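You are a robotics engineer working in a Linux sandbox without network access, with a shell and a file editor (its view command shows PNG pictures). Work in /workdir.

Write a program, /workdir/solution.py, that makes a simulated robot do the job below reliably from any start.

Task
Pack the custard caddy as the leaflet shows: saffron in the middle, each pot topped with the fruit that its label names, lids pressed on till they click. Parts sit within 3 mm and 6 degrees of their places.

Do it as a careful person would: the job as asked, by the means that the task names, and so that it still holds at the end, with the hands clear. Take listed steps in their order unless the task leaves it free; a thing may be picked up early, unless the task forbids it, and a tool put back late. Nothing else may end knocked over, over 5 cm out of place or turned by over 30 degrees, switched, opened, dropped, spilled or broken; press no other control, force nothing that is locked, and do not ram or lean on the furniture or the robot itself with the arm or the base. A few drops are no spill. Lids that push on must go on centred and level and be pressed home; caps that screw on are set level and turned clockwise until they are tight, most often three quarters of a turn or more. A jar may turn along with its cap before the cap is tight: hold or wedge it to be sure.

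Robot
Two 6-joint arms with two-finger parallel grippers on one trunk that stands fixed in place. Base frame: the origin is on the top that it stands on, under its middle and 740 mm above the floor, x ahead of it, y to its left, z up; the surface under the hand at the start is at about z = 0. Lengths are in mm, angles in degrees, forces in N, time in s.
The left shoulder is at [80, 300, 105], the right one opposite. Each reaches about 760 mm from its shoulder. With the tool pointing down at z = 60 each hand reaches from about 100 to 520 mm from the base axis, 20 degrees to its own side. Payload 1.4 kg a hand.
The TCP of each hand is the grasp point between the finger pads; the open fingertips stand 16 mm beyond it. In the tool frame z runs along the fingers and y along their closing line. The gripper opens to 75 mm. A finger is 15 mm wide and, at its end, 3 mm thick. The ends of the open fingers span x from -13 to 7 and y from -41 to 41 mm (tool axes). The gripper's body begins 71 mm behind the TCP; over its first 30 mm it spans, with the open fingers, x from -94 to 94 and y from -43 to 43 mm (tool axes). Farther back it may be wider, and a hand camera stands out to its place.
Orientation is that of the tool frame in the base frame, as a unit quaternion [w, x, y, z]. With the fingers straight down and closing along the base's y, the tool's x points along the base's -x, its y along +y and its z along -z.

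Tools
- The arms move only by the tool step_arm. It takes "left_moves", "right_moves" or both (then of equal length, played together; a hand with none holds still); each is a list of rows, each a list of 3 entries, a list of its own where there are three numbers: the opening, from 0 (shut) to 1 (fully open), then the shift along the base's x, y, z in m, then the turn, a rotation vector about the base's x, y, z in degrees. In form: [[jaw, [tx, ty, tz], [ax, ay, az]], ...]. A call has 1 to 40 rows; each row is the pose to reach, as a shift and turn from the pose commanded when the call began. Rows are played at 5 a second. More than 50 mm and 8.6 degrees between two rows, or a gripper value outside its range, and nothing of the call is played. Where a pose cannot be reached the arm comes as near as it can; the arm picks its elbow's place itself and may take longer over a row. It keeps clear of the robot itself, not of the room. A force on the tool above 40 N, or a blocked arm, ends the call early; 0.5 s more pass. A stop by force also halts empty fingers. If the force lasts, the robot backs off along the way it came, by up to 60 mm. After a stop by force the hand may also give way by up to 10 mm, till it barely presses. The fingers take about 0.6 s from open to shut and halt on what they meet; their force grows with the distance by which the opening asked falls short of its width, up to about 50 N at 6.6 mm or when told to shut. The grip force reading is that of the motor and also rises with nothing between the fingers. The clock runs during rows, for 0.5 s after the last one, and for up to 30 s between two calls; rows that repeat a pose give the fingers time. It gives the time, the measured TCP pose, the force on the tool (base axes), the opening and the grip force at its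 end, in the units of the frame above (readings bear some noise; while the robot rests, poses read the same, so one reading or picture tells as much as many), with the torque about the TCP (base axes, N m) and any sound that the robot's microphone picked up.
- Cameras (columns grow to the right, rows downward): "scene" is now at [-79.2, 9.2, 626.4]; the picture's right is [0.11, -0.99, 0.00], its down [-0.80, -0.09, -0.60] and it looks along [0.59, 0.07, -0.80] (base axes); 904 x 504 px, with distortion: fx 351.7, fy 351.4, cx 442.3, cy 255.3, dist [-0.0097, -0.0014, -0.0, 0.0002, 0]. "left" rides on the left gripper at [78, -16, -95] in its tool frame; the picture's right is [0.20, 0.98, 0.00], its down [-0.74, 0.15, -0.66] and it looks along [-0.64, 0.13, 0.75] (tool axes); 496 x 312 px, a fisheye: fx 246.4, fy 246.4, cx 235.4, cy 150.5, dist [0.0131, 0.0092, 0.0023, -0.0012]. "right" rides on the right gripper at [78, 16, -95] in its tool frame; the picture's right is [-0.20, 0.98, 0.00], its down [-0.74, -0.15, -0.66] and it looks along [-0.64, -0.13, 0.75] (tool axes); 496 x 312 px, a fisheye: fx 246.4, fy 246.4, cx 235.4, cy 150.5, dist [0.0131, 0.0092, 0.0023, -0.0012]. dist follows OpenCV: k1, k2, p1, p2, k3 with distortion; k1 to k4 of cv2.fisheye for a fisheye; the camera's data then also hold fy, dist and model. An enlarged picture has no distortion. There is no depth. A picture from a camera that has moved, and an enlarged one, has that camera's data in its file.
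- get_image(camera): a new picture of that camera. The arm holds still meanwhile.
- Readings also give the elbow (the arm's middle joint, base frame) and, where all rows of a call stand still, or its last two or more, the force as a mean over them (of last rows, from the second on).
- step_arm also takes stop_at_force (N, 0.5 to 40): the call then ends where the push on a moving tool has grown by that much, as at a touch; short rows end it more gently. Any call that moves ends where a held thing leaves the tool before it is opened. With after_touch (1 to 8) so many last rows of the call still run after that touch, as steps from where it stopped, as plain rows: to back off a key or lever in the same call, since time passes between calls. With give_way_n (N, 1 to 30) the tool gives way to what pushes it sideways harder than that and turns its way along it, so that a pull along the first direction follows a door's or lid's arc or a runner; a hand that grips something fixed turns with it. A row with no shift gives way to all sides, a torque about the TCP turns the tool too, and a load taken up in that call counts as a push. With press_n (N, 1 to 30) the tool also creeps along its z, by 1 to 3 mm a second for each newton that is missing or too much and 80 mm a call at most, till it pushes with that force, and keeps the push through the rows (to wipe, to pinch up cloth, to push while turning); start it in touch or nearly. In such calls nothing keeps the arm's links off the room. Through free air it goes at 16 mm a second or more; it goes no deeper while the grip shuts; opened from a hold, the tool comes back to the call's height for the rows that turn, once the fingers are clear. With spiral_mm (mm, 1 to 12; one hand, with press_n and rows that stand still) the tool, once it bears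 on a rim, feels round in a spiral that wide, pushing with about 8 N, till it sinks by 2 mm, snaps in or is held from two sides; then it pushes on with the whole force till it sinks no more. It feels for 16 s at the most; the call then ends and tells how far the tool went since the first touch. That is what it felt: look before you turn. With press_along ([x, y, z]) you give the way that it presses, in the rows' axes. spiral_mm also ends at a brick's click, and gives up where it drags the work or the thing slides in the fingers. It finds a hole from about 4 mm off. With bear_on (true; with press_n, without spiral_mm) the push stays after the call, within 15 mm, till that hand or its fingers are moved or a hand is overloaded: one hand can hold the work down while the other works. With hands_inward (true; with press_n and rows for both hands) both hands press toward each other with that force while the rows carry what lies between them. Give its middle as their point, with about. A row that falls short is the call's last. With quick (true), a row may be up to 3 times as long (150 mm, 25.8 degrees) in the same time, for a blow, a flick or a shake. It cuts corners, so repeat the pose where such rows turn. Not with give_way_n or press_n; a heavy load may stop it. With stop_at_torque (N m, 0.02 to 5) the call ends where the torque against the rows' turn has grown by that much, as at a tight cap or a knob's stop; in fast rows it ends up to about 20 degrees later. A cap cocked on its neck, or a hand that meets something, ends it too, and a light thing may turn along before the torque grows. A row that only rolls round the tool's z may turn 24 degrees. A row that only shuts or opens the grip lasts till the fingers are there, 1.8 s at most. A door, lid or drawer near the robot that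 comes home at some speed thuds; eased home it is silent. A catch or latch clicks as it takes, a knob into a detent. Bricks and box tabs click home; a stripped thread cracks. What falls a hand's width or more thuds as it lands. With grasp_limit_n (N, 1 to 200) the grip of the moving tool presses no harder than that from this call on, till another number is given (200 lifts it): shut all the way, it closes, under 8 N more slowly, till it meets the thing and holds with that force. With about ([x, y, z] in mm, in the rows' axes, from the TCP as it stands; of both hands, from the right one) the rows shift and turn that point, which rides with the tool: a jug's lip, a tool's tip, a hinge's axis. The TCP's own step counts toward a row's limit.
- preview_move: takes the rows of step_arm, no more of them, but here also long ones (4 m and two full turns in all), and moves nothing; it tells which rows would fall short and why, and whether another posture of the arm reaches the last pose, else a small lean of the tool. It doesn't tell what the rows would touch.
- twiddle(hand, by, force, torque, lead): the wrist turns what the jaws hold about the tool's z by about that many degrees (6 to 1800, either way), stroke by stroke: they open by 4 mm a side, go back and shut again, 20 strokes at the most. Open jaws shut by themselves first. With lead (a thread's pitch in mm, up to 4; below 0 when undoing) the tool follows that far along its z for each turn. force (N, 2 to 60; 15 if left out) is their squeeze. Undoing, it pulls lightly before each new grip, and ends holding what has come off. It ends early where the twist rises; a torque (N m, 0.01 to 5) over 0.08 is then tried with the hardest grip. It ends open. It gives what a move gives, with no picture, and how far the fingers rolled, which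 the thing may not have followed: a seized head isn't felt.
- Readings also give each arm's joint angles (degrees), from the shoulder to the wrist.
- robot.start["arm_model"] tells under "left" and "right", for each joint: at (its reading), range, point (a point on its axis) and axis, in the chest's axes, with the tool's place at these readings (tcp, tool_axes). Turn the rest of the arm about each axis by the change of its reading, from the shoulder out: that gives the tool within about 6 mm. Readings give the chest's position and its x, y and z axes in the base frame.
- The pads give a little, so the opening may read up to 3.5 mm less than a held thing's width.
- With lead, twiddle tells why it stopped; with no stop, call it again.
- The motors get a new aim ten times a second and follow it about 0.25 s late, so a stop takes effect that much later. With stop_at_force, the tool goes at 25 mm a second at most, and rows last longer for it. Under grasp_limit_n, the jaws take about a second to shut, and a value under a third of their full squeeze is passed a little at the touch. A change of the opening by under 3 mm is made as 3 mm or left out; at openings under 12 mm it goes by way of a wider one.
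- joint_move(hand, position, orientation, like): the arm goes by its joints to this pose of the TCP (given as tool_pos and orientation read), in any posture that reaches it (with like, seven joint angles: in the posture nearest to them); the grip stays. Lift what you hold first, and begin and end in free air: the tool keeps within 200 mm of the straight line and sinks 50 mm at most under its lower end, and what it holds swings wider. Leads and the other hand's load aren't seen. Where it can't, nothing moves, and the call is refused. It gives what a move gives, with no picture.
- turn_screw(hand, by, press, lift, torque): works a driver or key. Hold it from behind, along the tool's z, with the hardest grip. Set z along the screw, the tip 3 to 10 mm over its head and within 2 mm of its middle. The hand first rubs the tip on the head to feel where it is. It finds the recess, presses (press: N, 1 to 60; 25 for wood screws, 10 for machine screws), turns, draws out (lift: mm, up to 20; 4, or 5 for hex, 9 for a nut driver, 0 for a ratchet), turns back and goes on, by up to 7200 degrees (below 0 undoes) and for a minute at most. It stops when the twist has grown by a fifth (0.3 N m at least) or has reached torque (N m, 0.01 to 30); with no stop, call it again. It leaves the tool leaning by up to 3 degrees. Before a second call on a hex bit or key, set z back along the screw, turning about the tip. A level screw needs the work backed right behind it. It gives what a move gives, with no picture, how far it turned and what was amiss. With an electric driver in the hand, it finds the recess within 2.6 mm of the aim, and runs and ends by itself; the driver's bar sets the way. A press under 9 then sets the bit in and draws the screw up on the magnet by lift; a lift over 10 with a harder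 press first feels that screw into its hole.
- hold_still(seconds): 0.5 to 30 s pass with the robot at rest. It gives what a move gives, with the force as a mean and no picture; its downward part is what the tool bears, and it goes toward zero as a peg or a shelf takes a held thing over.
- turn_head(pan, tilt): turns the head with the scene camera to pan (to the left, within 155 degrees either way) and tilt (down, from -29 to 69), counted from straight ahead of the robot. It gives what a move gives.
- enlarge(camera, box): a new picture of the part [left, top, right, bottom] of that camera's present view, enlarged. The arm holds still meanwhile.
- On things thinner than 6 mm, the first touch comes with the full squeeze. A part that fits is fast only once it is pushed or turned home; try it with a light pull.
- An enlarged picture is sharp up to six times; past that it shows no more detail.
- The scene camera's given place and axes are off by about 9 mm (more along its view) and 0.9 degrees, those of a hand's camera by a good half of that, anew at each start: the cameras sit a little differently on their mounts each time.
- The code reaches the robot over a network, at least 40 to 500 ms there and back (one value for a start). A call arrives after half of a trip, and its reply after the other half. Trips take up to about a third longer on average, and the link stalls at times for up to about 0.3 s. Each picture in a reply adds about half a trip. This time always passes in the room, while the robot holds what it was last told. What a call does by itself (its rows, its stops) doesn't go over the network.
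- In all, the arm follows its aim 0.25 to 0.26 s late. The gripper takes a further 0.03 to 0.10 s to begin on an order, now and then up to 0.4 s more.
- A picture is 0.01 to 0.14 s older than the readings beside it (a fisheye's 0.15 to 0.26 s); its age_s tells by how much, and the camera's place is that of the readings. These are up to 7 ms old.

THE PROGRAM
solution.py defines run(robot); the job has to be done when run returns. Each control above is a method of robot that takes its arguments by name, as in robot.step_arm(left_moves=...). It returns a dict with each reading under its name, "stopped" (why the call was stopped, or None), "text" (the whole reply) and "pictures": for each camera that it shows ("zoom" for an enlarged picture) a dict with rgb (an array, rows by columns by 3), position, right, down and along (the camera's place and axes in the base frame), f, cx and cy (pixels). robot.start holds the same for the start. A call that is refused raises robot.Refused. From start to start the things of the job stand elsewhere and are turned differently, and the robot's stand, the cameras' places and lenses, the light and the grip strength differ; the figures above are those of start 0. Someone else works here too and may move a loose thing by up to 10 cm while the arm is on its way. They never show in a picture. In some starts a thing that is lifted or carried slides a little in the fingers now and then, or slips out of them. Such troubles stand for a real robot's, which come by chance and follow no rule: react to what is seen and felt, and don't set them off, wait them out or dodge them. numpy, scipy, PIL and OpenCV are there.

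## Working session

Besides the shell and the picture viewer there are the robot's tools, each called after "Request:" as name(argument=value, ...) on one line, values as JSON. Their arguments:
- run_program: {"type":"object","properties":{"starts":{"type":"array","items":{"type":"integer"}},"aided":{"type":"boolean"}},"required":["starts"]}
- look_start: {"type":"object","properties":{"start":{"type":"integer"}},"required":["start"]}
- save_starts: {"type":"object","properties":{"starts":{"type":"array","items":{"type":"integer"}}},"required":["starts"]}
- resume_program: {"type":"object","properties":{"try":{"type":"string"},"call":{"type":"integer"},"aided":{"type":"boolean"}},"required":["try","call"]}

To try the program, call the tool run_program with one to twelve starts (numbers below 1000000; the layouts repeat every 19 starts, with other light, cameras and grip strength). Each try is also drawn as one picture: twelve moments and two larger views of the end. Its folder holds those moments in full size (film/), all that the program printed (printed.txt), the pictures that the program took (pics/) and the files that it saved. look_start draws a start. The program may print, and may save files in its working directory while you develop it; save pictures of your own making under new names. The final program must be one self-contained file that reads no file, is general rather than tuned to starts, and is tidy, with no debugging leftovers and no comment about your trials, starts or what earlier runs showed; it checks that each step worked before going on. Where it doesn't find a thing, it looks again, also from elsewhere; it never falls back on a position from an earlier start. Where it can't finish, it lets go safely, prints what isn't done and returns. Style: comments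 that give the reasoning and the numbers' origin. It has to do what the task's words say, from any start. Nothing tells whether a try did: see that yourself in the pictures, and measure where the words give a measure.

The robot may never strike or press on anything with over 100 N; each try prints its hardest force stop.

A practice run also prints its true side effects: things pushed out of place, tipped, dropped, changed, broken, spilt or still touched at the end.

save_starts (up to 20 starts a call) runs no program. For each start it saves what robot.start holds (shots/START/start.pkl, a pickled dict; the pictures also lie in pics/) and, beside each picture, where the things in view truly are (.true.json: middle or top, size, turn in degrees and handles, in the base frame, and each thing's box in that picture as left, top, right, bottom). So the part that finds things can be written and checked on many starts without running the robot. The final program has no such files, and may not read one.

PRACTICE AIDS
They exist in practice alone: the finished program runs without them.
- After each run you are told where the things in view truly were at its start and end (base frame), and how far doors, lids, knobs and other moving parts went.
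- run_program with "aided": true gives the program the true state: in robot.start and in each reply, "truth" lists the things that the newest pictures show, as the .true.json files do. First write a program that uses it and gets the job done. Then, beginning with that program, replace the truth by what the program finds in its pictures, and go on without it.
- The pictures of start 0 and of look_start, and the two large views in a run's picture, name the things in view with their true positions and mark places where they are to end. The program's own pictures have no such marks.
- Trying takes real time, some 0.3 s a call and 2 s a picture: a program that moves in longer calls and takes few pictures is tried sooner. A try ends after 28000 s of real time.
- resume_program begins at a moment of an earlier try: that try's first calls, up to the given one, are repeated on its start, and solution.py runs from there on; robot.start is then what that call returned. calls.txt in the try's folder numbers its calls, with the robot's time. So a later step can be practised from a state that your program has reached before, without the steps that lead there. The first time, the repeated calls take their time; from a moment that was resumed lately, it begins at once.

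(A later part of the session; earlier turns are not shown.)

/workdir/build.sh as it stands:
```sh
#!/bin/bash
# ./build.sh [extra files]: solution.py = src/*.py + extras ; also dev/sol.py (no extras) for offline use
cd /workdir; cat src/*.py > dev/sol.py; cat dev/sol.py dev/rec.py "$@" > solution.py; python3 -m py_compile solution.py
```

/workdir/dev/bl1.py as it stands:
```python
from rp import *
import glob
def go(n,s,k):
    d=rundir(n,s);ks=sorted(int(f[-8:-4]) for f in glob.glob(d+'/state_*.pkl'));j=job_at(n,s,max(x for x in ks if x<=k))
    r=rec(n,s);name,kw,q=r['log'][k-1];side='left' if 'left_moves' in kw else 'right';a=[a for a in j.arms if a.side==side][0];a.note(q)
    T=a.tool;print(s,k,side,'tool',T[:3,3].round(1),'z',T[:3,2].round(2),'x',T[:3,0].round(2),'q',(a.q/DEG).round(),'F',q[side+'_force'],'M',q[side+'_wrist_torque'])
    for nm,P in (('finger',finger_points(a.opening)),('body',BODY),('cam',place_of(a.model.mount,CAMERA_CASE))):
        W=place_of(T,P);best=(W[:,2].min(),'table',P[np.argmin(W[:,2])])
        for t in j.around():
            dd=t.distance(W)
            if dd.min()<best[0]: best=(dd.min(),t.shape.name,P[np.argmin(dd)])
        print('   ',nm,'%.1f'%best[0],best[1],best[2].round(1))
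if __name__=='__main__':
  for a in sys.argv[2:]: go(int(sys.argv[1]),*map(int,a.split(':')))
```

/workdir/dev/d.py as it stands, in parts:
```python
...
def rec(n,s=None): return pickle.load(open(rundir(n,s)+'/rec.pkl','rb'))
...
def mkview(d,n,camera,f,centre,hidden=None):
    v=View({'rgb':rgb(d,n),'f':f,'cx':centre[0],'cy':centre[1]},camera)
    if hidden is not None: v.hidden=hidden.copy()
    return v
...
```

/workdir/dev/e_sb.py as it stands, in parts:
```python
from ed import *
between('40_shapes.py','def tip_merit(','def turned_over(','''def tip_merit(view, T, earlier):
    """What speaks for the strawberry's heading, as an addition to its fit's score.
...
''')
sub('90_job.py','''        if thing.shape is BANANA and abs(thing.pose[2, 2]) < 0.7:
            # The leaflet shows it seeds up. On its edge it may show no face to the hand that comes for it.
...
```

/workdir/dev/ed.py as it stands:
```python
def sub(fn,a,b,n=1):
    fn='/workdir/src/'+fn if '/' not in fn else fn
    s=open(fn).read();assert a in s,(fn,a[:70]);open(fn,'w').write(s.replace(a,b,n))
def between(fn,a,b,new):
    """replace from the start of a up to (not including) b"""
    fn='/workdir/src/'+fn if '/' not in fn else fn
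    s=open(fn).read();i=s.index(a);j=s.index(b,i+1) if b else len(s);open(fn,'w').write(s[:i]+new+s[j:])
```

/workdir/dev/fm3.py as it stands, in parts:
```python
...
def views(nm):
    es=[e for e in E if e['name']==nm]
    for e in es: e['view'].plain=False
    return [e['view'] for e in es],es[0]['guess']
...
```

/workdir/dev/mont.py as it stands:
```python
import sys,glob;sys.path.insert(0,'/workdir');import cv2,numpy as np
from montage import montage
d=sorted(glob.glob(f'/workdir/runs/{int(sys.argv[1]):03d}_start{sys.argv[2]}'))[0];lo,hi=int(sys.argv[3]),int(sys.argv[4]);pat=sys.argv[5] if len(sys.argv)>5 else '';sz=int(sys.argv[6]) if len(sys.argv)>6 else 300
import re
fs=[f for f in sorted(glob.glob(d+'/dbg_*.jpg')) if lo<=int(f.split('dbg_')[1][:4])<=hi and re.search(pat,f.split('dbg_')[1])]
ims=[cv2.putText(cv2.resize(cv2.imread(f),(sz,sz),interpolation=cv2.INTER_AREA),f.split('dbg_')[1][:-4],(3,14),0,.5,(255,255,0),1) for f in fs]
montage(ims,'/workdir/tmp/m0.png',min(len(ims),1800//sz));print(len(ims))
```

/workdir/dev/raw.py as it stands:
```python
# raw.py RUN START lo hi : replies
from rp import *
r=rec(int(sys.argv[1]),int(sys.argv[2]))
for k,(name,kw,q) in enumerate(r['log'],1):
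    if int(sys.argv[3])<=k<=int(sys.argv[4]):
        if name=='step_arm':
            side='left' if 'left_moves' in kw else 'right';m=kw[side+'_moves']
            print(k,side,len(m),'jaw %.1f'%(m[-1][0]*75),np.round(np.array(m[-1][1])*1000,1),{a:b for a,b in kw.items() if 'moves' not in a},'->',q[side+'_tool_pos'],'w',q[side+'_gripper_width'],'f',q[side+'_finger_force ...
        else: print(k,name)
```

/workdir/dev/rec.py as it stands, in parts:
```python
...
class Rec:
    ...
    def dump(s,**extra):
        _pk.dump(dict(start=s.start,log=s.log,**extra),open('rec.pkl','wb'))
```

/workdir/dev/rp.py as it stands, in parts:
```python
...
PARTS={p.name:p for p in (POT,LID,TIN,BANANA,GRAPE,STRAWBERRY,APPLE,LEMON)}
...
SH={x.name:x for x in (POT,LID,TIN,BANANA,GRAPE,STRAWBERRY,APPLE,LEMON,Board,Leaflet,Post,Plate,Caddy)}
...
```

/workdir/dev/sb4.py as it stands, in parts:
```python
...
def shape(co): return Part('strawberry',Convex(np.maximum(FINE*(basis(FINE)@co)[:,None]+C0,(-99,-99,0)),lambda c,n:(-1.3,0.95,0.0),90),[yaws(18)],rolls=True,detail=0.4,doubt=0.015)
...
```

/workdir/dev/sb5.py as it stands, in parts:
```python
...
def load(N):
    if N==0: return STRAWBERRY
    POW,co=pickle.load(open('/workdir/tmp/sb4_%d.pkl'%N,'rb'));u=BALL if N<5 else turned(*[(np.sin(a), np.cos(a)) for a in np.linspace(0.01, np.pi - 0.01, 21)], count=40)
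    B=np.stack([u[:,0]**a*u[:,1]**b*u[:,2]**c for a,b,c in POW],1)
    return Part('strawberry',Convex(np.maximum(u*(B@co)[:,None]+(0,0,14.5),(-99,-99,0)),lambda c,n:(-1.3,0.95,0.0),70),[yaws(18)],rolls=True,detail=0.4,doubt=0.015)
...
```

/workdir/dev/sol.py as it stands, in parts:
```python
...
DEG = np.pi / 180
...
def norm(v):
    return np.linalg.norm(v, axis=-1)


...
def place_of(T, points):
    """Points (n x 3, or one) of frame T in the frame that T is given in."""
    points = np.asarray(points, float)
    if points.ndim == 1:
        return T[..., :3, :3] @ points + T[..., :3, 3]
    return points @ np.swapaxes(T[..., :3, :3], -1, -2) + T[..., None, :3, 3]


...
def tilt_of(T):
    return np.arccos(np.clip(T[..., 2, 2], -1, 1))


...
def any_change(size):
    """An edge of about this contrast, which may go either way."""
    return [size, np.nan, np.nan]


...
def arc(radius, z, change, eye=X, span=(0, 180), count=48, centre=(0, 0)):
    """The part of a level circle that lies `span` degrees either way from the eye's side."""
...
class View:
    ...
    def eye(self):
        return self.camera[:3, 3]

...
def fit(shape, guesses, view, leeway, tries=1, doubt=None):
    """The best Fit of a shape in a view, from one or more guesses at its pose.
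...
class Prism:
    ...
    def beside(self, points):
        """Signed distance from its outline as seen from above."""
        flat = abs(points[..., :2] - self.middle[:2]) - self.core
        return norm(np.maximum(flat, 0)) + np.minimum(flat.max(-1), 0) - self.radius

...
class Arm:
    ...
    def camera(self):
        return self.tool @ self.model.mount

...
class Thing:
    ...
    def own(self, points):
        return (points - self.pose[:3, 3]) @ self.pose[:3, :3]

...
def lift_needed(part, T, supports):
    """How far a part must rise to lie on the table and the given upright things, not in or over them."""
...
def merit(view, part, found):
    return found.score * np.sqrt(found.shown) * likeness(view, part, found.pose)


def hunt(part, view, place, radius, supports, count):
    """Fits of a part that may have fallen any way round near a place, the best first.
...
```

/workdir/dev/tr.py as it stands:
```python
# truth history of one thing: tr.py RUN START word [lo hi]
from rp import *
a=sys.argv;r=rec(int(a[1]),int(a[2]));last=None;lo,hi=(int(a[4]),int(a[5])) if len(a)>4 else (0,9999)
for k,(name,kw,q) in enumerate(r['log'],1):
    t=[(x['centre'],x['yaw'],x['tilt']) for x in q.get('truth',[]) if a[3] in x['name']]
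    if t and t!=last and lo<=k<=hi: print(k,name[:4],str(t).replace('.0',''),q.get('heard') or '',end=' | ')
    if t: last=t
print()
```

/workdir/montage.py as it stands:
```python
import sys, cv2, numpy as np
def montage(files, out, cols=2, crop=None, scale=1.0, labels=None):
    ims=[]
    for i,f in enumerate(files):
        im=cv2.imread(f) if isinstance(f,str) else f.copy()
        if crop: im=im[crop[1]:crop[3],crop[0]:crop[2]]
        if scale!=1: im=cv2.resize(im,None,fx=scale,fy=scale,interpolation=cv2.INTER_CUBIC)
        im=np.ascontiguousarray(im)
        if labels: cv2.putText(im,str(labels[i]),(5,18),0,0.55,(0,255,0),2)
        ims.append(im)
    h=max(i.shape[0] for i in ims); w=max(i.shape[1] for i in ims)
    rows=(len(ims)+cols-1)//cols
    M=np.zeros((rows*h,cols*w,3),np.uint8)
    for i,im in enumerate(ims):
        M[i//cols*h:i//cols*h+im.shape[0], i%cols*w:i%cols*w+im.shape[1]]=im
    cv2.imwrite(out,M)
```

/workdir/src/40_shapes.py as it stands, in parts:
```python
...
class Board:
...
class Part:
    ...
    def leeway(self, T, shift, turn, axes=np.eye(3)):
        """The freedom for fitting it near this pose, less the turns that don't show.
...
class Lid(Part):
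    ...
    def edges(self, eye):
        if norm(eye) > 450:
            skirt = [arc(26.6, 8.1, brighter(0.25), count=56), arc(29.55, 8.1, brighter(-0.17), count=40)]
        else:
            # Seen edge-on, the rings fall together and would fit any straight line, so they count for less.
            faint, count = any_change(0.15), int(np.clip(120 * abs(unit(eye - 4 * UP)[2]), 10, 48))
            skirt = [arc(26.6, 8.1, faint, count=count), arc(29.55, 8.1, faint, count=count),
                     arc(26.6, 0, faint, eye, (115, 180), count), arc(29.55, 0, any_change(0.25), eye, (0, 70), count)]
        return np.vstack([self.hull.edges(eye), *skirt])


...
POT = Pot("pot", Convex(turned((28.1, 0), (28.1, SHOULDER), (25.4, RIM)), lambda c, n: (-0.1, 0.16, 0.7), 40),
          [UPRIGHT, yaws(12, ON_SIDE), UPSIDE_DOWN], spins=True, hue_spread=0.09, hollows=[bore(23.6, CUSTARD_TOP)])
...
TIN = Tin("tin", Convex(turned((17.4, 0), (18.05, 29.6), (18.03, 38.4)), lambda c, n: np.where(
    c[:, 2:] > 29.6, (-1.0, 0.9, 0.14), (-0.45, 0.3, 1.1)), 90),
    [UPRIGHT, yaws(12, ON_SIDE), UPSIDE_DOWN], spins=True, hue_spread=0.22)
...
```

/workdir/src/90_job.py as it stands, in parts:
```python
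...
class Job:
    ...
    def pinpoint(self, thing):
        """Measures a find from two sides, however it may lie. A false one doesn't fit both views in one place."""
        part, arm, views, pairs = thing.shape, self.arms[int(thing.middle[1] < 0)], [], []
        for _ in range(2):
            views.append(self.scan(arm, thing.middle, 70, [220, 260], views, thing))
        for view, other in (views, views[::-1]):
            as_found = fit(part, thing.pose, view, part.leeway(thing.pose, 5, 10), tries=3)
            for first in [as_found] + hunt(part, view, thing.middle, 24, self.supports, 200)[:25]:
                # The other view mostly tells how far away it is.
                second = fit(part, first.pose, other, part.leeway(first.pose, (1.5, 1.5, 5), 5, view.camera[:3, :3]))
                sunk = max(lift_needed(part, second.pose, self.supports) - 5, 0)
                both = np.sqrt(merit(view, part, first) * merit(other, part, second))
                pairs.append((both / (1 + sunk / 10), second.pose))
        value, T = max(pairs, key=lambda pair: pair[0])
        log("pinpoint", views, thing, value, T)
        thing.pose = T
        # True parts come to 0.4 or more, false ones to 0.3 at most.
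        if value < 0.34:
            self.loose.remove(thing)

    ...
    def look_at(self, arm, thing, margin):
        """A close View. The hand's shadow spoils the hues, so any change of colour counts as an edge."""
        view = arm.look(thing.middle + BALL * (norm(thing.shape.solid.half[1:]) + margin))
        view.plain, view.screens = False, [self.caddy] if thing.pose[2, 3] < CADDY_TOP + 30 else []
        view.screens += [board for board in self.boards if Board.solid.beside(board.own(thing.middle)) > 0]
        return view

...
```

```bash
cd /workdir/dev && sed -n '/DROP banana/,$p' ../runs/068_start324/trace.txt | grep -v "^[0-9]* \(caddy\|way\|placed\)" | cut -c1-170 | head -22; echo; sed -n '/DROP banana/,/DROP grape/p' ../runs/068_start326/trace.txt | grep  "^[0-9]* \(insp\|TROU\|pinp\|plan\|DROP\|grip\)" | cut -c1-170 | head -32; python3 mont.py 068 324 380 520 "inspect_banana|pin_banana" 300; cp ../tmp/m0.png ../tmp/m1.png;  python3 mont.py 068 320 571 641 "pin_lid|inspect_lid|inhand_lid|placed_str" 300
```

```text
406 DROP banana [ 22.  26. 102.]
406 slip banana at [ 356. -126.  105.]: None
406 TROUBLE the banana slipped in the fingers
417 survey cad[327,-104,14] str[156,-183,15] gra[170,-252,11] lem[328,79,20] lid[304,-579,26] lid[397,-504,31] lid[381,-421,31] lid[270,-427,31]
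421 search 
421 fallen banana [ 391. -113.   42.] t2 0.79 0.76 0.83 TRUE off [-2. -2.  5.] t0
429 pinpoint banana [ 391. -114.   42.] t2 -> t2 value 0.60 TRUE off [-0.  1.  2.] t0
444 plan banana banana cost 7.7 right final (True, True, 0) lean 15 at [ 392. -111.   38.]
447 inspect banana sc 0.48 sh 1.00 d [ 0.9 -1.5  0. ] [0.4 0.1 0. ] tilt 1
450 inspect banana sc 0.46 sh 1.00 d [-0.9 -1.  -0.1] [0.5 0.1 0. ] tilt 1
453 inspect banana sc 0.38 sh 1.00 d [-1.1 -0.  -0.1] [0.1 0.1 0. ] tilt 1
454 inspect banana sc 0.35 sh 1.00 d [-1.1 -0.3 -0. ] [0.4 0.4 0. ] tilt 1
454 TROUBLE the banana isn't where it was
465 survey cad[327,-104,14] str[156,-183,15] gra[170,-252,11] lem[328,79,20] lid[304,-579,26] lid[397,-504,31] lid[381,-421,31] lid[270,-427,31]
469 search 
469 fallen banana [ 392. -112.   40.] t2 0.68 0.79 0.86 TRUE off [-1. -1.  4.] t0
477 pinpoint banana [ 393. -113.   40.] t2 -> t2 value 0.63 TRUE off [-1.  1.  2.] t0
492 plan banana banana cost 7.9 right final (True, True, 0) lean 15 at [ 391. -111.   39.]
494 inspect banana sc 0.56 sh 1.00 d [ 1.4 -1.8  0. ] [ 0.9 -0.3  0. ] tilt 2
494 seeds [-0.02, 0.02, 1.0]
497 inspect banana sc 0.47 sh 1.00 d [-0.6 -1.  -0.1] [0.3 0.2 0. ] tilt 1
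504 inspect banana sc 0.37 sh 1.00 d [-0.7 -1.  -0.2] [ 0.2  0.5 -0. ] tilt 1

466 DROP banana [-12.  73. 104.]
466 TROUBLE the banana slipped in the fingers
489 pinpoint banana [449.  42.  42.] t1 -> t1 value 0.65 TRUE off [-0. -0.  1.] t0
506 plan banana banana cost 9.9 left final (True, True, 0) lean 22 at [450.  41.  37.]
509 inspect banana sc 0.47 sh 1.00 d [ 1.1  2.2 -0. ] [-0.4  0.2 -0. ] tilt 1
512 inspect banana sc 0.53 sh 1.00 d [-0.4 -1.5  0.1] [ 0.4 -0.3  0. ] tilt 1
517 inspect banana sc 0.32 sh 1.00 d [0.6 0.6 0. ] [-0.1  0.1 -0. ] tilt 1
518 inspect banana sc 0.31 sh 1.00 d [0.5 0.7 0. ] [0.1 0.2 0. ] tilt 1
518 TROUBLE the banana isn't where it was
541 pinpoint banana [450.  41.  40.] t1 -> t1 value 0.65 TRUE off [-2. -1.  2.] t0
558 plan banana banana cost 9.5 left final (True, True, 0) lean 15 at [448.  40.  38.]
560 inspect banana sc 0.74 sh 1.00 d [2.8 3.6 0. ] [-0.7  0.1 -0. ] tilt 0
563 inspect banana sc 0.52 sh 1.00 d [-1.1 -1.1  0. ] [ 0.4 -0.7  0. ] tilt 1
569 inspect banana sc 0.33 sh 1.00 d [-2.1 -0.  -0.2] [ 0.2 -0.   0. ] tilt 1
570 inspect banana sc 0.35 sh 1.00 d [-2.3  0.1 -0. ] [ 0.2 -0.1  0. ] tilt 1
570 TROUBLE the banana isn't where it was
593 pinpoint banana [449.  42.  43.] t2 -> t2 value 0.66 TRUE off [-1. -0.  1.] t0
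610 plan banana banana cost 9.4 left final (True, True, 0) lean 22 at [449.  40.  38.]
612 inspect banana sc 0.45 sh 1.00 d [ 1.2  3.1 -0. ] [-0.3  0.2 -0. ] tilt 2
615 inspect banana sc 0.52 sh 1.00 d [-0.2 -1.4  0.1] [ 1.1 -0.4  0. ] tilt 1
621 inspect banana sc 0.35 sh 1.00 d [-0.4  0.4 -0.1] [0.3 0.1 0. ] tilt 1
622 inspect banana sc 0.33 sh 1.00 d [-0.5  0.5 -0. ] [0.1 0.2 0. ] tilt 1
622 TROUBLE the banana isn't where it was
645 pinpoint banana [449.  41.  41.] t1 -> t2 value 0.66 TRUE off [-1. -0.  3.] t0
662 plan banana banana cost 8.5 left final (True, True, 0) lean 22 at [449.  40.  40.]
664 inspect banana sc 0.43 sh 1.00 d [ 0.5  4.4 -0.1] [-0.4  0.3 -0. ] tilt 2
667 inspect banana sc 0.58 sh 1.00 d [-0.8 -2.   0. ] [ 0.5 -0.3  0. ] tilt 1
673 inspect banana sc 0.34 sh 1.00 d [-0.1  1.7 -0.2] [ 0.   0.7 -0. ] tilt 1
674 inspect banana sc 0.36 sh 1.00 d [-0.3  1.8 -0.1] [-0.   0.4 -0. ] tilt 1
674 TROUBLE the banana isn't where it was
697 pinpoint banana [449.  42.  42.] t0 -> t3 value 0.65 TRUE off [-1. -0.  1.] t0
714 plan banana banana cost 9.6 left final (True, True, 0) lean 22 at [449.  40.  38.]
13
10
```

View /workdir/tmp/m1.png

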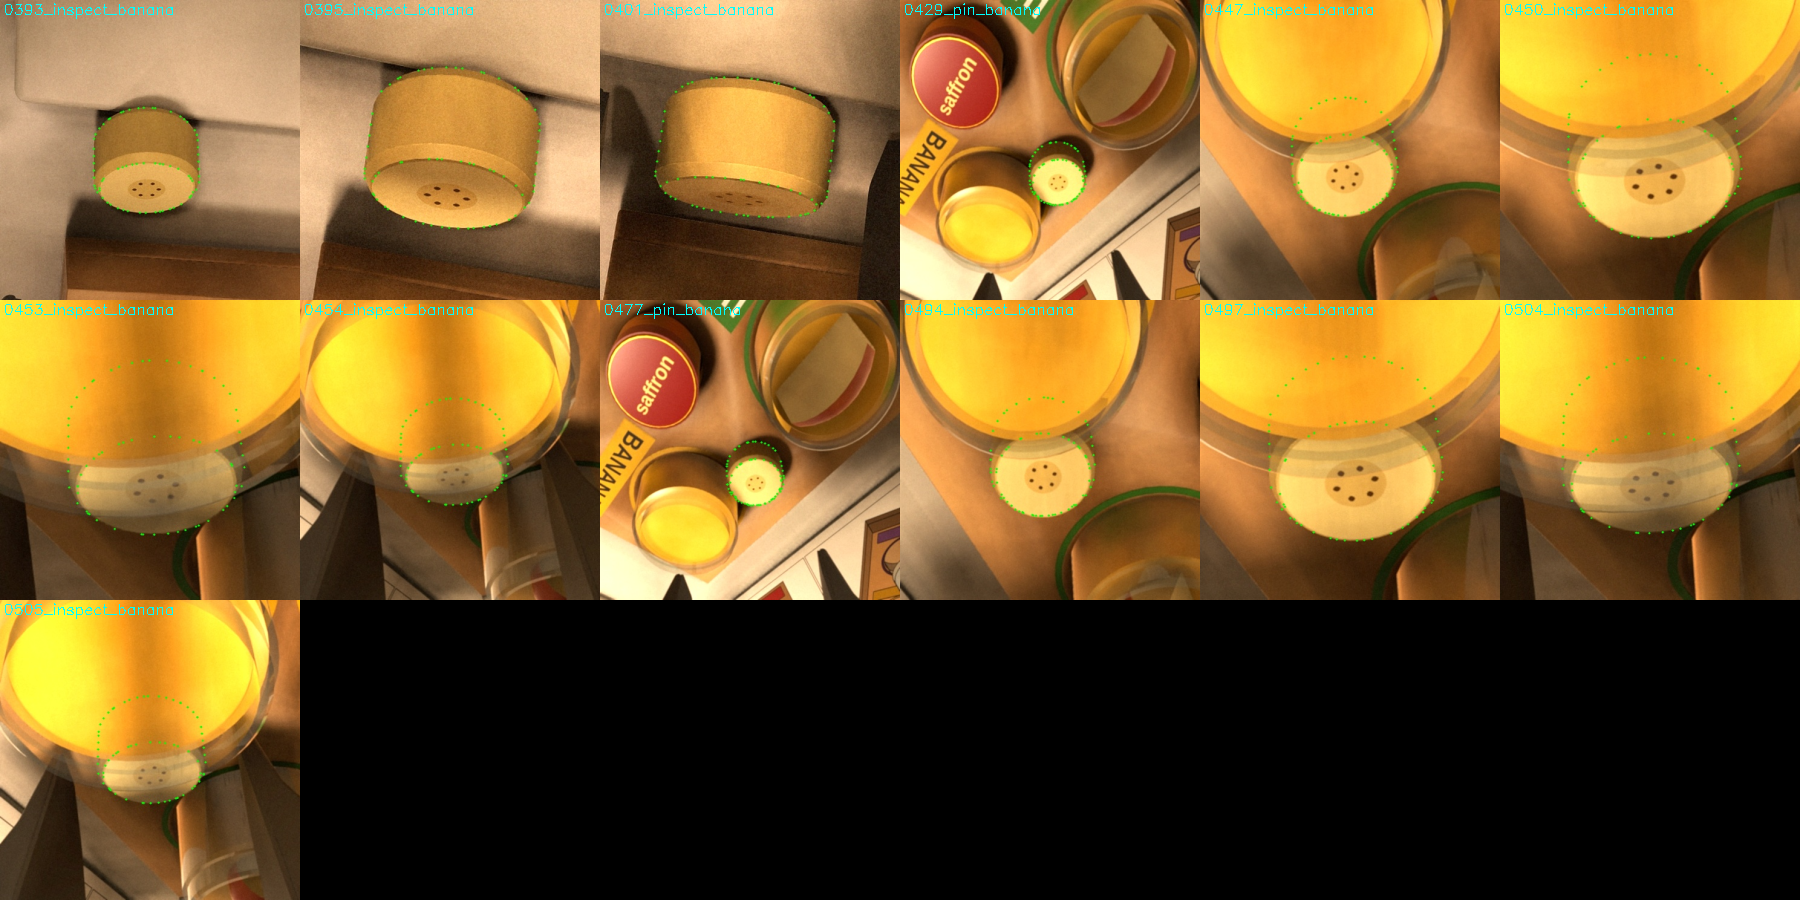

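View /workdir/tmp/m0.png

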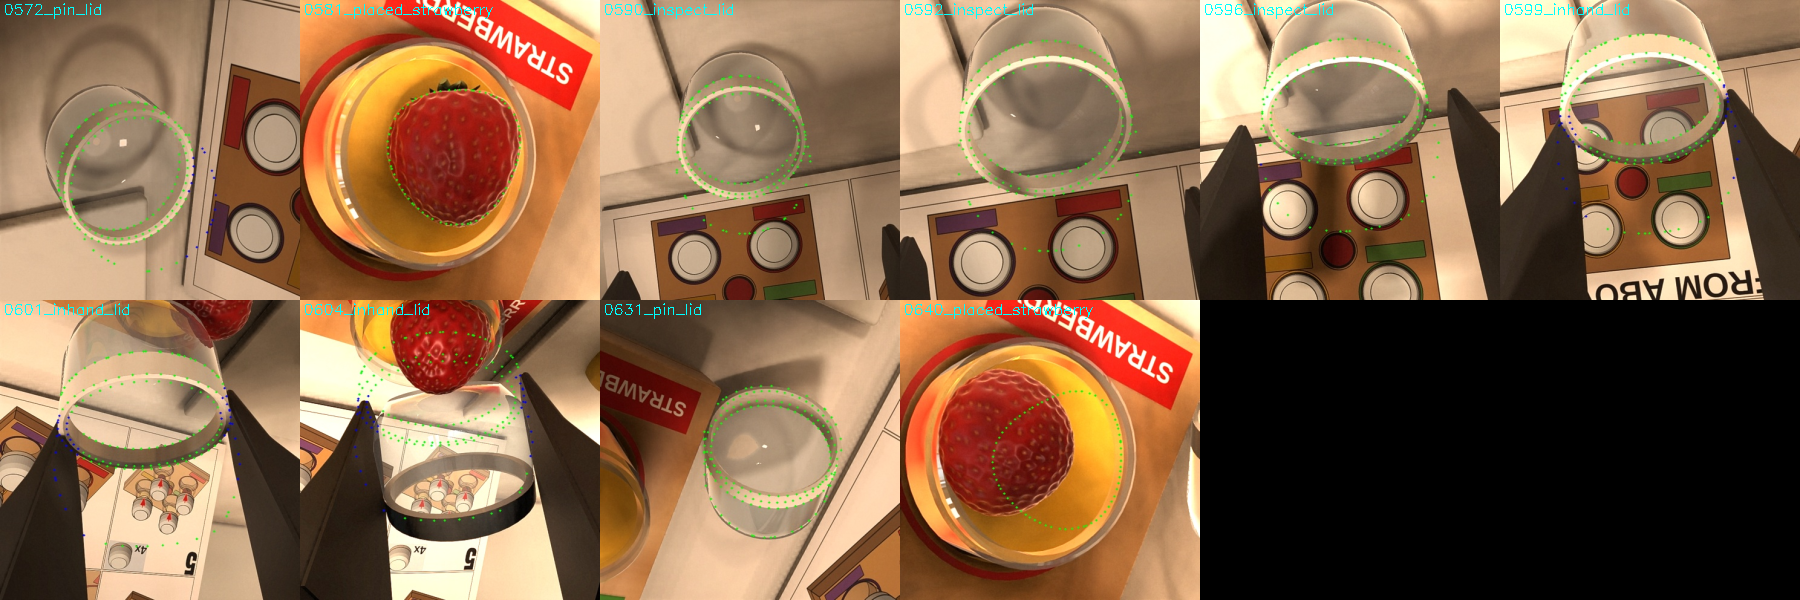

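```bash
cd /workdir/dev && cat > pp9.py <<'EOF'
from rp import *
import glob
from multiprocessing import Pool
def unpack(d,p):
    v=mkview(d,p['n'],p['camera'],p['f'],p['centre']);v.hidden=np.unpackbits(p['hidden'])[:v.hidden.size].reshape(v.hidden.shape).copy()
    v.plain=False;v.white=p['white'];v.screens=[Thing(SH[n],T) for n,T in p['screens']];return v
def job(a):
    d,k,nm,e=a;part=PARTS[nm];views=[unpack(d,p) for p in e['views']];sup=[Thing(SH[n],T) for n,T in e['supports']];th=Thing(part,e['guess']);pairs=[]
    for view, other in (views, views[::-1]):
        as_found = fit(part, th.pose, view, part.leeway(th.pose, 5, 10), tries=3)
        for first in [as_found] + hunt(part, view, th.middle, 24, sup, 200)[:25]:
            second = fit(part, first.pose, other, part.leeway(first.pose, (1.5, 1.5, 5), 5, view.camera[:3, :3]))
            m=place_of(second.pose,part.solid.middle)
            off,t=min([(norm(m-p),t) for p,t in e['truths']]+[(99,0)])
            pairs.append((np.sqrt(merit(view, part, first) * merit(other, part, second)),lift_needed(part, second.pose, sup),off,tilt_of(second.pose)/DEG,t))
    return d.split('/')[-1],k,nm,np.array(pairs)
if __name__=='__main__':
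    A=[]
    for d in sorted(glob.glob('/workdir/runs/068_start*')):
        r=pickle.load(open(d+'/rec.pkl','rb'))
        A+=[(d,k,nm,e) for t,k,nm,e in r['L'] if t=='pinpoint']
    print(len(A))
    for d,k,nm,e in A:
        part=PARTS[nm];sup=[Thing(SH[n],T) for n,T in e['supports']];m=place_of(e['pose'],part.solid.middle)
        off,t=min([(norm(m-p),t) for p,t in e['truths']]+[(99,0)]);l=lift_needed(part,e['pose'],sup)
        if e['value']>.3 and (abs(l)>4 or off>6): print(d[-3:],k,nm,'val %.2f lift %.0f off %.0f tilt %.0f true %d'%(e['value'],l,off,tilt_of(e['pose'])/DEG,t))
    o=job([a for a in A if a[0].endswith('320') and a[1]==572][0]);print(o[3][np.argsort(-o[3][:,0])[:10]].round(2))
EOF
time python3 pp9.py
```

```text
86
320 572 lid val 0.37 lift -36 off 35 tilt 0 true 180
321 854 lid val 0.34 lift -6 off 8 tilt 177 true 180
322 659 lid val 0.46 lift -6 off 6 tilt 1 true 0
323 804 lid val 0.52 lift -5 off 1 tilt 24 true 24
323 852 lid val 0.53 lift -5 off 1 tilt 24 true 24
323 899 lid val 0.53 lift -4 off 1 tilt 24 true 24
325 195 pot val 0.55 lift -5 off 5 tilt 1 true 0
[[  0.37 -35.67  35.07   0.47 180.  ]
 [  0.37 -35.67  35.07   0.47 180.  ]
 [  0.37 -35.66  35.06   0.46 180.  ]
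 [  0.37  -2.05   2.97 179.54 180.  ]
 [  0.36  -2.     2.95 179.54 180.  ]
 [  0.35  -1.98   2.94 179.54 180.  ]
 [  0.35  -1.98   2.94 179.53 180.  ]
 [  0.35  -1.98   2.93 179.53 180.  ]
 [  0.35  -1.95   2.93 179.52 180.  ]
 [  0.34  -5.11   8.43 172.06 180.  ]]
real	0m20.293s
user	0m19.820s
sys	0m0.448s
```

```bash
cd /workdir/dev && cat > pp10.py <<'EOF'
from pp9 import *
if __name__=='__main__':
    A=[]
    for d in sorted(glob.glob('/workdir/runs/068_start*')):
        r=pickle.load(open(d+'/rec.pkl','rb'))
        A+=[(d,k,nm,e) for t,k,nm,e in r['L'] if t=='pinpoint' and nm=='lid']
    with Pool(2) as p: R=p.map(job,A)
    pickle.dump(R,open('/workdir/tmp/pp10.pkl','wb'))
    for (d,k,nm,e),o in zip(A,R):
        P=o[3];v=P[:,0]/(1+np.maximum(P[:,1]-5,0)/10+np.clip(-P[:,1]-6,0,20)/100);b=np.argmax(v)
        print(d[-3:],k,'%.2f->%.2f'%(e['value'],v[b]),'lift %.0f off %.0f t%.0f/%d'%tuple(P[b,1:]),end=' | ')
EOF
cat > e_f.py <<'EOF'
from ed import *
sub('40_shapes.py','''            skirt = [arc(26.6, 8.1, faint, count=count), arc(29.55, 8.1, faint, count=count),
                     arc(26.6, 0, faint, eye, (115, 180), count), arc(29.55, 0, any_change(0.25), eye, (0, 70), count)]
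''','''            near, far = (8.1, 0) if eye[2] > 4 else (0, 8.1)
            skirt = [arc(26.6, near, faint, count=count), arc(26.6, far, faint, eye, (115, 180), count),
                     arc(29.55, near, faint, count=count), arc(29.55, far, any_change(0.25), eye, (0, 70), count)]
''')
sub('90_job.py','''                sunk = max(lift_needed(part, second.pose, self.supports) - 5, 0)
                both = np.sqrt(merit(view, part, first) * merit(other, part, second))
                pairs.append((both / (1 + sunk / 10), second.pose))
''','''                both = np.sqrt(merit(view, part, first) * merit(other, part, second))
                # It can't lie in anything. It seldom lies higher up, on another loose thing.
                sunk = lift_needed(part, second.pose, self.supports)
                pairs.append((both / (1 + max(sunk - 5, 0) / 10 + np.clip(-sunk - 6, 0, 20) / 100), second.pose))
''')
sub('90_job.py','''        view.screens += [board for board in self.boards if Board.solid.beside(board.own(thing.middle)) > 0]
''','''        opaque = self.boards + [other for other in self.packed.values() if other.shape in (TIN, POT)]
        view.screens += [other for other in opaque if other.shape.solid.beside(other.own(thing.middle)) > 0]
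''')
EOF
python3 e_f.py; cd ..; ./build.sh dev/trace.py; cd dev; time timeout 570 python3 pp10.py
```

```text
320 572 0.37->0.44 lift -2 off 3 t179/180 | 320 631 0.38->0.46 lift -1 off 3 t112/112 | 320 717 0.45->0.56 lift -1 off 2 t179/180 | 320 728 0.11->0.17 lift 4 off 99 t77/0 | 320 739 0.04->0.05 lift 5 off 99 t96/0 | 320 745 0.07->0.08 lift 4 off 99 t106/0 | 320 759 0.36->0.44 lift -2 off 3 t113/112 | 321 752 0.42->0.42 lift -0 off 2 t71/71 | 321 837 0.50->0.61 lift -2 off 1 t152/152 | 321 847 0.33->0.35 lift -3 off 3 t180/180 | 321 854 0.34->0.39 lift -5 off 7 t179/180 | 321 881 0.51->0.61 lift -1 off 2 t152/152 | 321 891 0.34->0.36 lift -3 off 4 t177/180 | 322 554 0.50->0.50 lift -1 off 2 t60/59 | 322 659 0.46->0.46 lift -6 off 6 t1/0 | 322 746 0.59->0.59 lift 0 off 3 t1/0 | 323 804 0.52->0.52 lift -5 off 1 t24/24 | 323 852 0.53->0.53 lift -5 off 1 t24/24 | 323 899 0.53->0.53 lift -4 off 1 t24/24 | 323 1053 0.60->0.60 lift -0 off 2 t0/0 | 325 716 0.57->0.57 lift -1 off 1 t22/23 | 325 763 0.38->0.39 lift 3 off 1 t88/87 | 326 922 0.63->0.63 lift -0 off 2 t90/90 | 326 992 0.72->0.72 lift -2 off 3 t1/0 | 326 1001 0.20->0.24 lift -5 off 99 t84/0 | 326 1007 0.06->0.08 lift -7 off 78 t133/0 | 326 1013 0.05->0.08 lift -2 off 46 t100/0 | 326 1023 0.63->0.63 lift 0 off 1 t90/90 | 326 1050 0.07->0.09 lift -2 off 29 t112/0 | 326 1060 0.62->0.62 lift 0 off 2 t90/90 | 326 1164 0.50->0.58 lift -0 off 1 t97/97 | 326 1189 0.52->0.61 lift -1 off 3 t97/97 | 328 733 0.44->0.50 lift -1 off 2 t86/86 | 328 836 0.37->0.43 lift -2 off 2 t114/114 | 
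real	6m19.614s
user	11m5.835s
sys	0m7.708s
```

```bash
cd /workdir/runs && for s in 321 323 326 322; do echo == $s; grep -B4 "TROUBLE the caddy\|TROUBLE the lid isn\|TROUBLE something\|TROUBLE the fingers m" 068_start$s/trace.txt | cut -c1-150; done
```

```text
== 321
448 inspect apple sc 0.90 sh 0.93 d [0.6 0.2 0.1] [-0.2 -5.3 -1.1] tilt 16
450 inspect apple sc 0.90 sh 1.00 d [-5.1  1.2 -0.9] [-4.  -8.   2.3] tilt 7
450 before grip [ 7.  -1.9  3.3] [ 4.   7.8 -2.2] F [0.8, 0.5, -0.6] w 42.4   
451 gripped w 0.0 f 40.1
452 TROUBLE the fingers missed the apple
--
859 caddy caddy sc 0.74 sh 0.46 d [-0.7 -0.  -1.4] [-0.   0.2 -0. ] tilt 0
860 placed grape sc 0.99 sh 1.00 d [-1.   0.6  0. ] [0.  0.  3.4] tilt 0 (0.99 0.99) TRUE tilt 74 z [47.0, 84.0] local [ 49.  -51.5  66. ] yaw -3 seen
861 caddy caddy sc 0.00 sh 0.00 d [0. 0. 0.] [ 0. -0. -0.] tilt 0
861 caddy caddy sc 0.00 sh 0.00 d [12.  0.  0.] [ 0. -0. -0.] tilt 0
861 TROUBLE the caddy isn't where it was
== 323
437 inspect banana sc 0.69 sh 1.00 d [ 3.5 -3.4 -0.2] [-0.1 -0.1 -0. ] tilt 3
441 inspect banana sc 0.73 sh 1.00 d [ 2.  -1.6 -0.2] [-0.4 -0.3  0. ] tilt 3
445 inspect banana sc 0.74 sh 1.00 d [ 0.6 -0.3 -0.1] [-0.4 -0.2  0. ] tilt 2
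451 inspect banana sc 0.76 sh 1.00 d [ 0.4 -0.3 -0. ] [-0.2 -0.1  0. ] tilt 2
458 TROUBLE something is in the fingers' way at the banana
--
583 placed banana sc 0.73 sh 1.00 d [ 1.4 -1.3  0. ] [-1.3 -0.4 -0. ] tilt 1 (0.73 0.75) TRUE tilt 0 z [55.0, 71.0] local [52.  51.3 63. ] yaw 75 seen
583 plan grape grape cost 9.9 right final (True, True, 0) lean 15 at [ 500. -272.   11.]
587 inspect grape sc 0.85 sh 1.00 d [1.8 0.2 0.1] [ 0.   0.  -1.1] tilt 0
589 inspect grape sc 0.93 sh 1.00 d [-1.  -1.6  1.9] [0.  0.  2.9] tilt 0
596 TROUBLE something is in the fingers' way at the grape
--
825 placed lid sc 0.28 sh 1.00 d [-0.6  0.6 -2.2] [-0.4  0.2  0. ] tilt 0 (0.28 0.33) TRUE tilt 24 z [41.0, 114.0] local [-44.1  60.   78. ] yaw -164 
827 caddy caddy sc 0.77 sh 0.24 d [-0.3  1.9 -0.1] [-0.1  0.1  0.1] tilt 0
828 inspect lid sc 0.30 sh 1.00 d [-0.4  0.7 -0.1] [-0.9  1.3 -0. ] tilt 2
829 inspect lid sc 0.28 sh 1.00 d [-0.6  0.7 -0. ] [-1.1  1.3 -0. ] tilt 2
829 TROUBLE the lid isn't where it was
--
872 placed lid sc 0.29 sh 1.00 d [-0.5  0.7 -2.5] [-0.5 -0.  -0. ] tilt 0 (0.29 0.37) TRUE tilt 24 z [41.0, 114.0] local [-44.1  60.   78. ] yaw -164 
874 caddy caddy sc 0.78 sh 0.22 d [0.3 2.  0.3] [-0.1  0.2  0.2] tilt 0
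875 inspect lid sc 0.24 sh 1.00 d [-1.1  1.1 -0.4] [-0.5 -0.4  0. ] tilt 1
876 inspect lid sc 0.26 sh 1.00 d [ 0.8 -0.2 -0.1] [ 0.7  0.8 -0. ] tilt 1
876 TROUBLE the lid isn't where it was
--
1055 caddy caddy sc 0.87 sh 0.42 d [-0.1  1.2 -0.2] [ 0.  -0.1  0.1] tilt 0
1056 placed grape sc 0.43 sh 1.00 d [0.2 1.7 0. ] [ 0.   0.  -9.2] tilt 0 (0.43 0.45) TRUE tilt 0 z [55.0, 77.0] local [ 48.3 -51.3  66. ] yaw 83 seen
1057 caddy caddy sc 0.00 sh 0.00 d [0. 0. 0.] [ 0.  0. -0.] tilt 0
1057 caddy caddy sc 0.00 sh 0.00 d [12.  0.  0.] [ 0.  0. -0.] tilt 0
1057 TROUBLE the caddy isn't where it was
== 326
969 plan lid banana cost 4.3 right final (True, True, 0) lean 15 at [ 324. -305.   31.]
972 inspect lid sc 0.60 sh 1.00 d [ 0.8 -1.3  0.4] [-0.2 -0.2  0. ] tilt 0
974 inspect lid sc 0.05 sh 1.00 d [ 1.3 -0.1  1.5] [0.2 0.1 0. ] tilt 0
975 inspect lid sc 0.08 sh 1.00 d [8.4 0.9 2.1] [ 0.1 -0.1  0. ] tilt 0
975 TROUBLE the lid isn't where it was
--
1028 caddy caddy sc 0.82 sh 0.48 d [-2.4  1.3 -0.2] [0.1 0.4 0.1] tilt 0
1029 placed grape sc 0.61 sh 1.00 d [-0.3  0.6 -0. ] [ 0.   0.  19.9] tilt 0 (0.61 0.59) TRUE tilt 74 z [48.0, 84.0] local [ 49.8 -50.6  66. ] yaw -13
1030 caddy caddy sc 0.00 sh 0.00 d [0. 0. 0.] [ 0.  0. -0.] tilt 0
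1030 caddy caddy sc 0.00 sh 0.00 d [12.  0.  0.] [ 0.  0. -0.] tilt 0
1030 TROUBLE the caddy isn't where it was
--
1166 caddy caddy sc 0.88 sh 0.43 d [ 0.8 -1.  -0.6] [ 0.1  0.1 -0.1] tilt 0
1167 placed grape sc 0.70 sh 1.00 d [-0.2  0.  -0. ] [ 0.   0.  15.2] tilt 0 (0.70 0.70) TRUE tilt 74 z [48.0, 84.0] local [ 49.8 -50.6  66. ] yaw -13
1168 caddy caddy sc 0.00 sh 0.00 d [0. 0. 0.] [-0. -0. -0.] tilt 0
1168 caddy caddy sc 0.00 sh 0.00 d [12.  0.  0.] [-0. -0. -0.] tilt 0
1168 TROUBLE the caddy isn't where it was
== 322
721 above [-0.6  0.4  0.5] [-0.1 -0.2 -0.1] F [1.2, -1.2, 2.7] w 0.0   
725 pressed True 
726 plan lid apple cost 5.1 right final (True, True, 0) lean 15 at [ 260. -221.   31.]
729 inspect lid sc 0.12 sh 1.00 d [ 1.9 -5.1  0.9] [ 0.  -0.3 -0. ] tilt 1
729 TROUBLE the lid isn't where it was
```

```bash
cd /workdir/dev && python3 raw.py 068 323 588 597 | cut -c1-330; python3 bl1.py 068 323:594 | tail -8
```

```text
588 right 4 jaw 43.0 [ 11.9  -5.  -49. ] {} -> [490.2, -254.0, 63.8] w 42.6 f 0.1 F [-0.2, 0.8, 0.4]  
589 enlarge
590 right 6 jaw 43.0 [  2.4  -4.6 -27.9] {} -> [491.8, -259.7, 36.6] w 42.6 f 0.0 F [-0.6, 0.8, 0.9]  
591 right 3 jaw 43.0 [3.6 2.4 9. ] {} -> [494.4, -258.3, 39.4] w 42.6 f 0.1 F [0.6, 0.2, 0.4]  
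592 right 5 jaw 43.0 [  1.1  -2.8 -27.7] {} -> [495.7, -260.4, 24.6] w 42.6 f 0.0 F [-0.4, 0.8, 5.2]  
593 right 3 jaw 43.0 [ 2.3  1.2 -4.3] {} -> [495.8, -260.3, 24.5] w 42.6 f 0.0 F [-0.3, 0.9, 7.6]  
594 right 3 jaw 43.0 [ 2.3  0.8 -4.2] {} -> [495.7, -259.9, 24.4] w 42.6 f 0.2 F [-1.6, -0.4, 8.1]  
595 right 3 jaw 43.0 [-4.9 -0.8  8.1] {} -> [495.5, -260.2, 24.6] w 42.6 f 0.1 F [0.5, 0.0, 4.0]  
596 right 4 jaw 26.0 [-0.2 -0.9  3.2] {'grasp_limit_n': 6} -> [495.5, -261.9, 24.8] w 27.3 f 0.1 F [-2.5, 0.1, 3.2]  
597 right 17 jaw 26.0 [  1.4  -1.6 101.5] {} -> [498.1, -262.5, 119.3] w 27.3 f 0.2 F [-2.5, -0.2, -1.3]  
323 594 right tool [ 496.  -272.7   27.9] z [ 0.25 -0.07 -0.97] x [-0.93  0.27 -0.26] q [  6.  38. -14.  55.  -6.  20.] F [-1.6, -0.4, 8.1] M [-0.13, 0.08, -0.03]
    finger 1.1 board [  6.  -24.3  16.5]
    body 15.9 leaflet [-67.5  45.  -71. ]
    cam 34.1 lid [ 94.  -0. -83.]
```

```bash
cd /workdir/dev && python3 tr.py 068 320 apple 700 960 | tr '|' '\n' | tail -12 | tr '\n' '|'; echo; grep -A22 "plan lid apple" ../runs/068_start320/trace.txt | tail -24 | cut -c1-150; python3 tr.py 068 328 apple 300 960 | tr '|' '\n' | tail -8 | tr '\n' '|'; echo; python3 tr.py 068 325 grape 300 960 | tr '|' '\n' | tail -8 | tr '\n' '|'; grep "placed apple" ../runs/068_start328/trace.txt | tail -2| cut -c1-220;  grep "placed grape" ../runs/068_start325/trace.txt | tail -2| cut -c1-220
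```

```text
792 step [([361, -162, 66], 177, 0)]  | |
--
771 plan lid apple cost 3.9 right final (True, True, 0) lean 8 at [ 344. -546.   21.]
774 inspect lid sc 0.72 sh 1.00 d [ 0.6 -1.9  1.3] [-1.   0.2  0.6] tilt 1
776 inspect lid sc 0.69 sh 1.00 d [0.3 0.9 0.3] [0.1 0.  0. ] tilt 1
779 inspect lid sc 0.60 sh 0.97 d [-0.8  0.1  0.2] [ 0.1 -0.1  0. ] tilt 1
779 before grip [ 1.4  1.1 -1.9] [-0.1  0.3 -0. ] F [0.2, 1.2, -0.3] w 74.5   
780 gripped w 57.5 f 5.6
782 in hand lid sc 0.77 sh 0.83 d [ 0.2 -0.2  0.3] [-0.1  0.  -0. ] tilt 1 (0.77 0.77)
785 in hand lid sc 0.72 sh 0.83 d [0.2 0.2 0.2] [-0. -0.  0.] tilt 0 (0.72 0.72)
786 caddy caddy sc 0.77 sh 0.29 d [ 0.8  1.1 -0.8] [ 0.1 -0.3  0.4] tilt 0
788 in hand lid sc 0.67 sh 0.82 d [0.2 0.2 0.3] [-0.2  0.   0. ] tilt 0 (0.67 0.67)
789 caddy caddy sc 0.71 sh 0.26 d [-0.2 -0.4 -0.3] [-0.1  0.1 -0.1] tilt 0
791 above [-0.4  0.2 -1.3] [-0.2  0.1  0.1] F [0.6, 0.3, 0.3] w 58.9   
792 down [ 0.1 -0.2  0.1] [ 0.  -0.6 -0.1] F [0.5, -0.8, 0.2] w 58.9   
795 caddy caddy sc 0.76 sh 0.28 d [ 0.4 -0.1  0.5] [ 0.  -0.  -0.1] tilt 0
796 placed lid sc 0.81 sh 1.00 d [ 0.1 -0.1  1.8] [-0.1 -0.1  0. ] tilt 0 (0.81 0.81) TRUE tilt 0 z [58.0, 101.0] local [-49.9  51.   80. ] yaw 169 se
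800 above [ 0.1 -0.3  0.1] [-0.1 -0.1 -0.1] F [-0.8, -0.5, 1.9] w 0.8   
804 pressed True 
805 plan lid grape cost 28.0 right final (False, True, 0) lean 135 at [ 423. -299.   33.]
808 inspect lid sc 0.53 sh 1.00 d [-0.8 -1.2 -0. ] [ 0.4 -0.1  0. ] tilt 180
810 inspect lid sc 0.52 sh 1.00 d [-0.4  1.3 -0.5] [-0.1  0.  -0. ] tilt 180
812 inspect lid sc 0.72 sh 0.94 d [-0.1  0.1  0.1] [ 0.2 -0.   0. ] tilt 180
812 before grip [-0.7  0.5 -2.9] [-0.3  0.   0.1] F [1.0, -0.2, 0.2] w 74.5   
813 gripped w 57.8 f 5.6
 578 step [([276, 0, 106], -2, 0)]  | 580 step [([273, 2, 89], 0, 1)]  | 583 step [([275, 1, 82], 1, 2)]  | 586 step [([274, 0, 71], 1, 1)]  | 588 step [([274, 0, 66], 1, 0)]  | 755 step [([273, 0, 66], 0, 0)]  | 851 step [([272, 0, 66], 0, 0)]  | |
 606 step [([291, -66, 71], 16, 137)]  | 607 step [([288, -70, 68], 17, 138)]  | 608 step [([291, -66, 70], 16, 138)]  | 609 step [([289, -68, 68], 16, 138)]  | 610 step [([290, -68, 69], 16, 138)]  | 612 step [([290, -68, 66], 17, 138)]  | 783 step [([290, -68, 66], 16, 138)]  | |594 placed apple sc 0.85 sh 1.00 d [-0.7 -1.9 -0. ] [-0.6  0.2  0.4] tilt 1 (0.85 0.85) TRUE tilt 0 z [55.0, 77.0] local [-50.1  48.4  66. ] yaw 0 seen [-50.8  48.1  65.9] yaw 0
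736 placed apple sc 0.82 sh 1.00 d [-0.9 -1.5  0. ] [0.1 0.3 0.2] tilt 0 (0.82 0.82) TRUE tilt 0 z [55.0, 77.0] local [-50.1  48.4  66. ] yaw 0 seen [-50.9  48.6  65.9] yaw 0
771 placed grape sc 0.45 sh 1.00 d [ 3.  -0.5  0. ] [0. 0. 6.] tilt 0 (0.45 0.49) TRUE tilt 138 z [48.0, 85.0] local [ 50.2 -48.4  66. ] yaw 106 seen [ 50.6 -47.1  65.9] yaw 6
799 placed grape sc 0.50 sh 1.00 d [ 1.9 -0.8 -0. ] [ 0.   0.  19.3] tilt 0 (0.50 0.50) TRUE tilt 138 z [48.0, 85.0] local [ 50.2 -48.4  66. ] yaw 105 seen [ 50.8 -48.2  65.9] yaw 34
```

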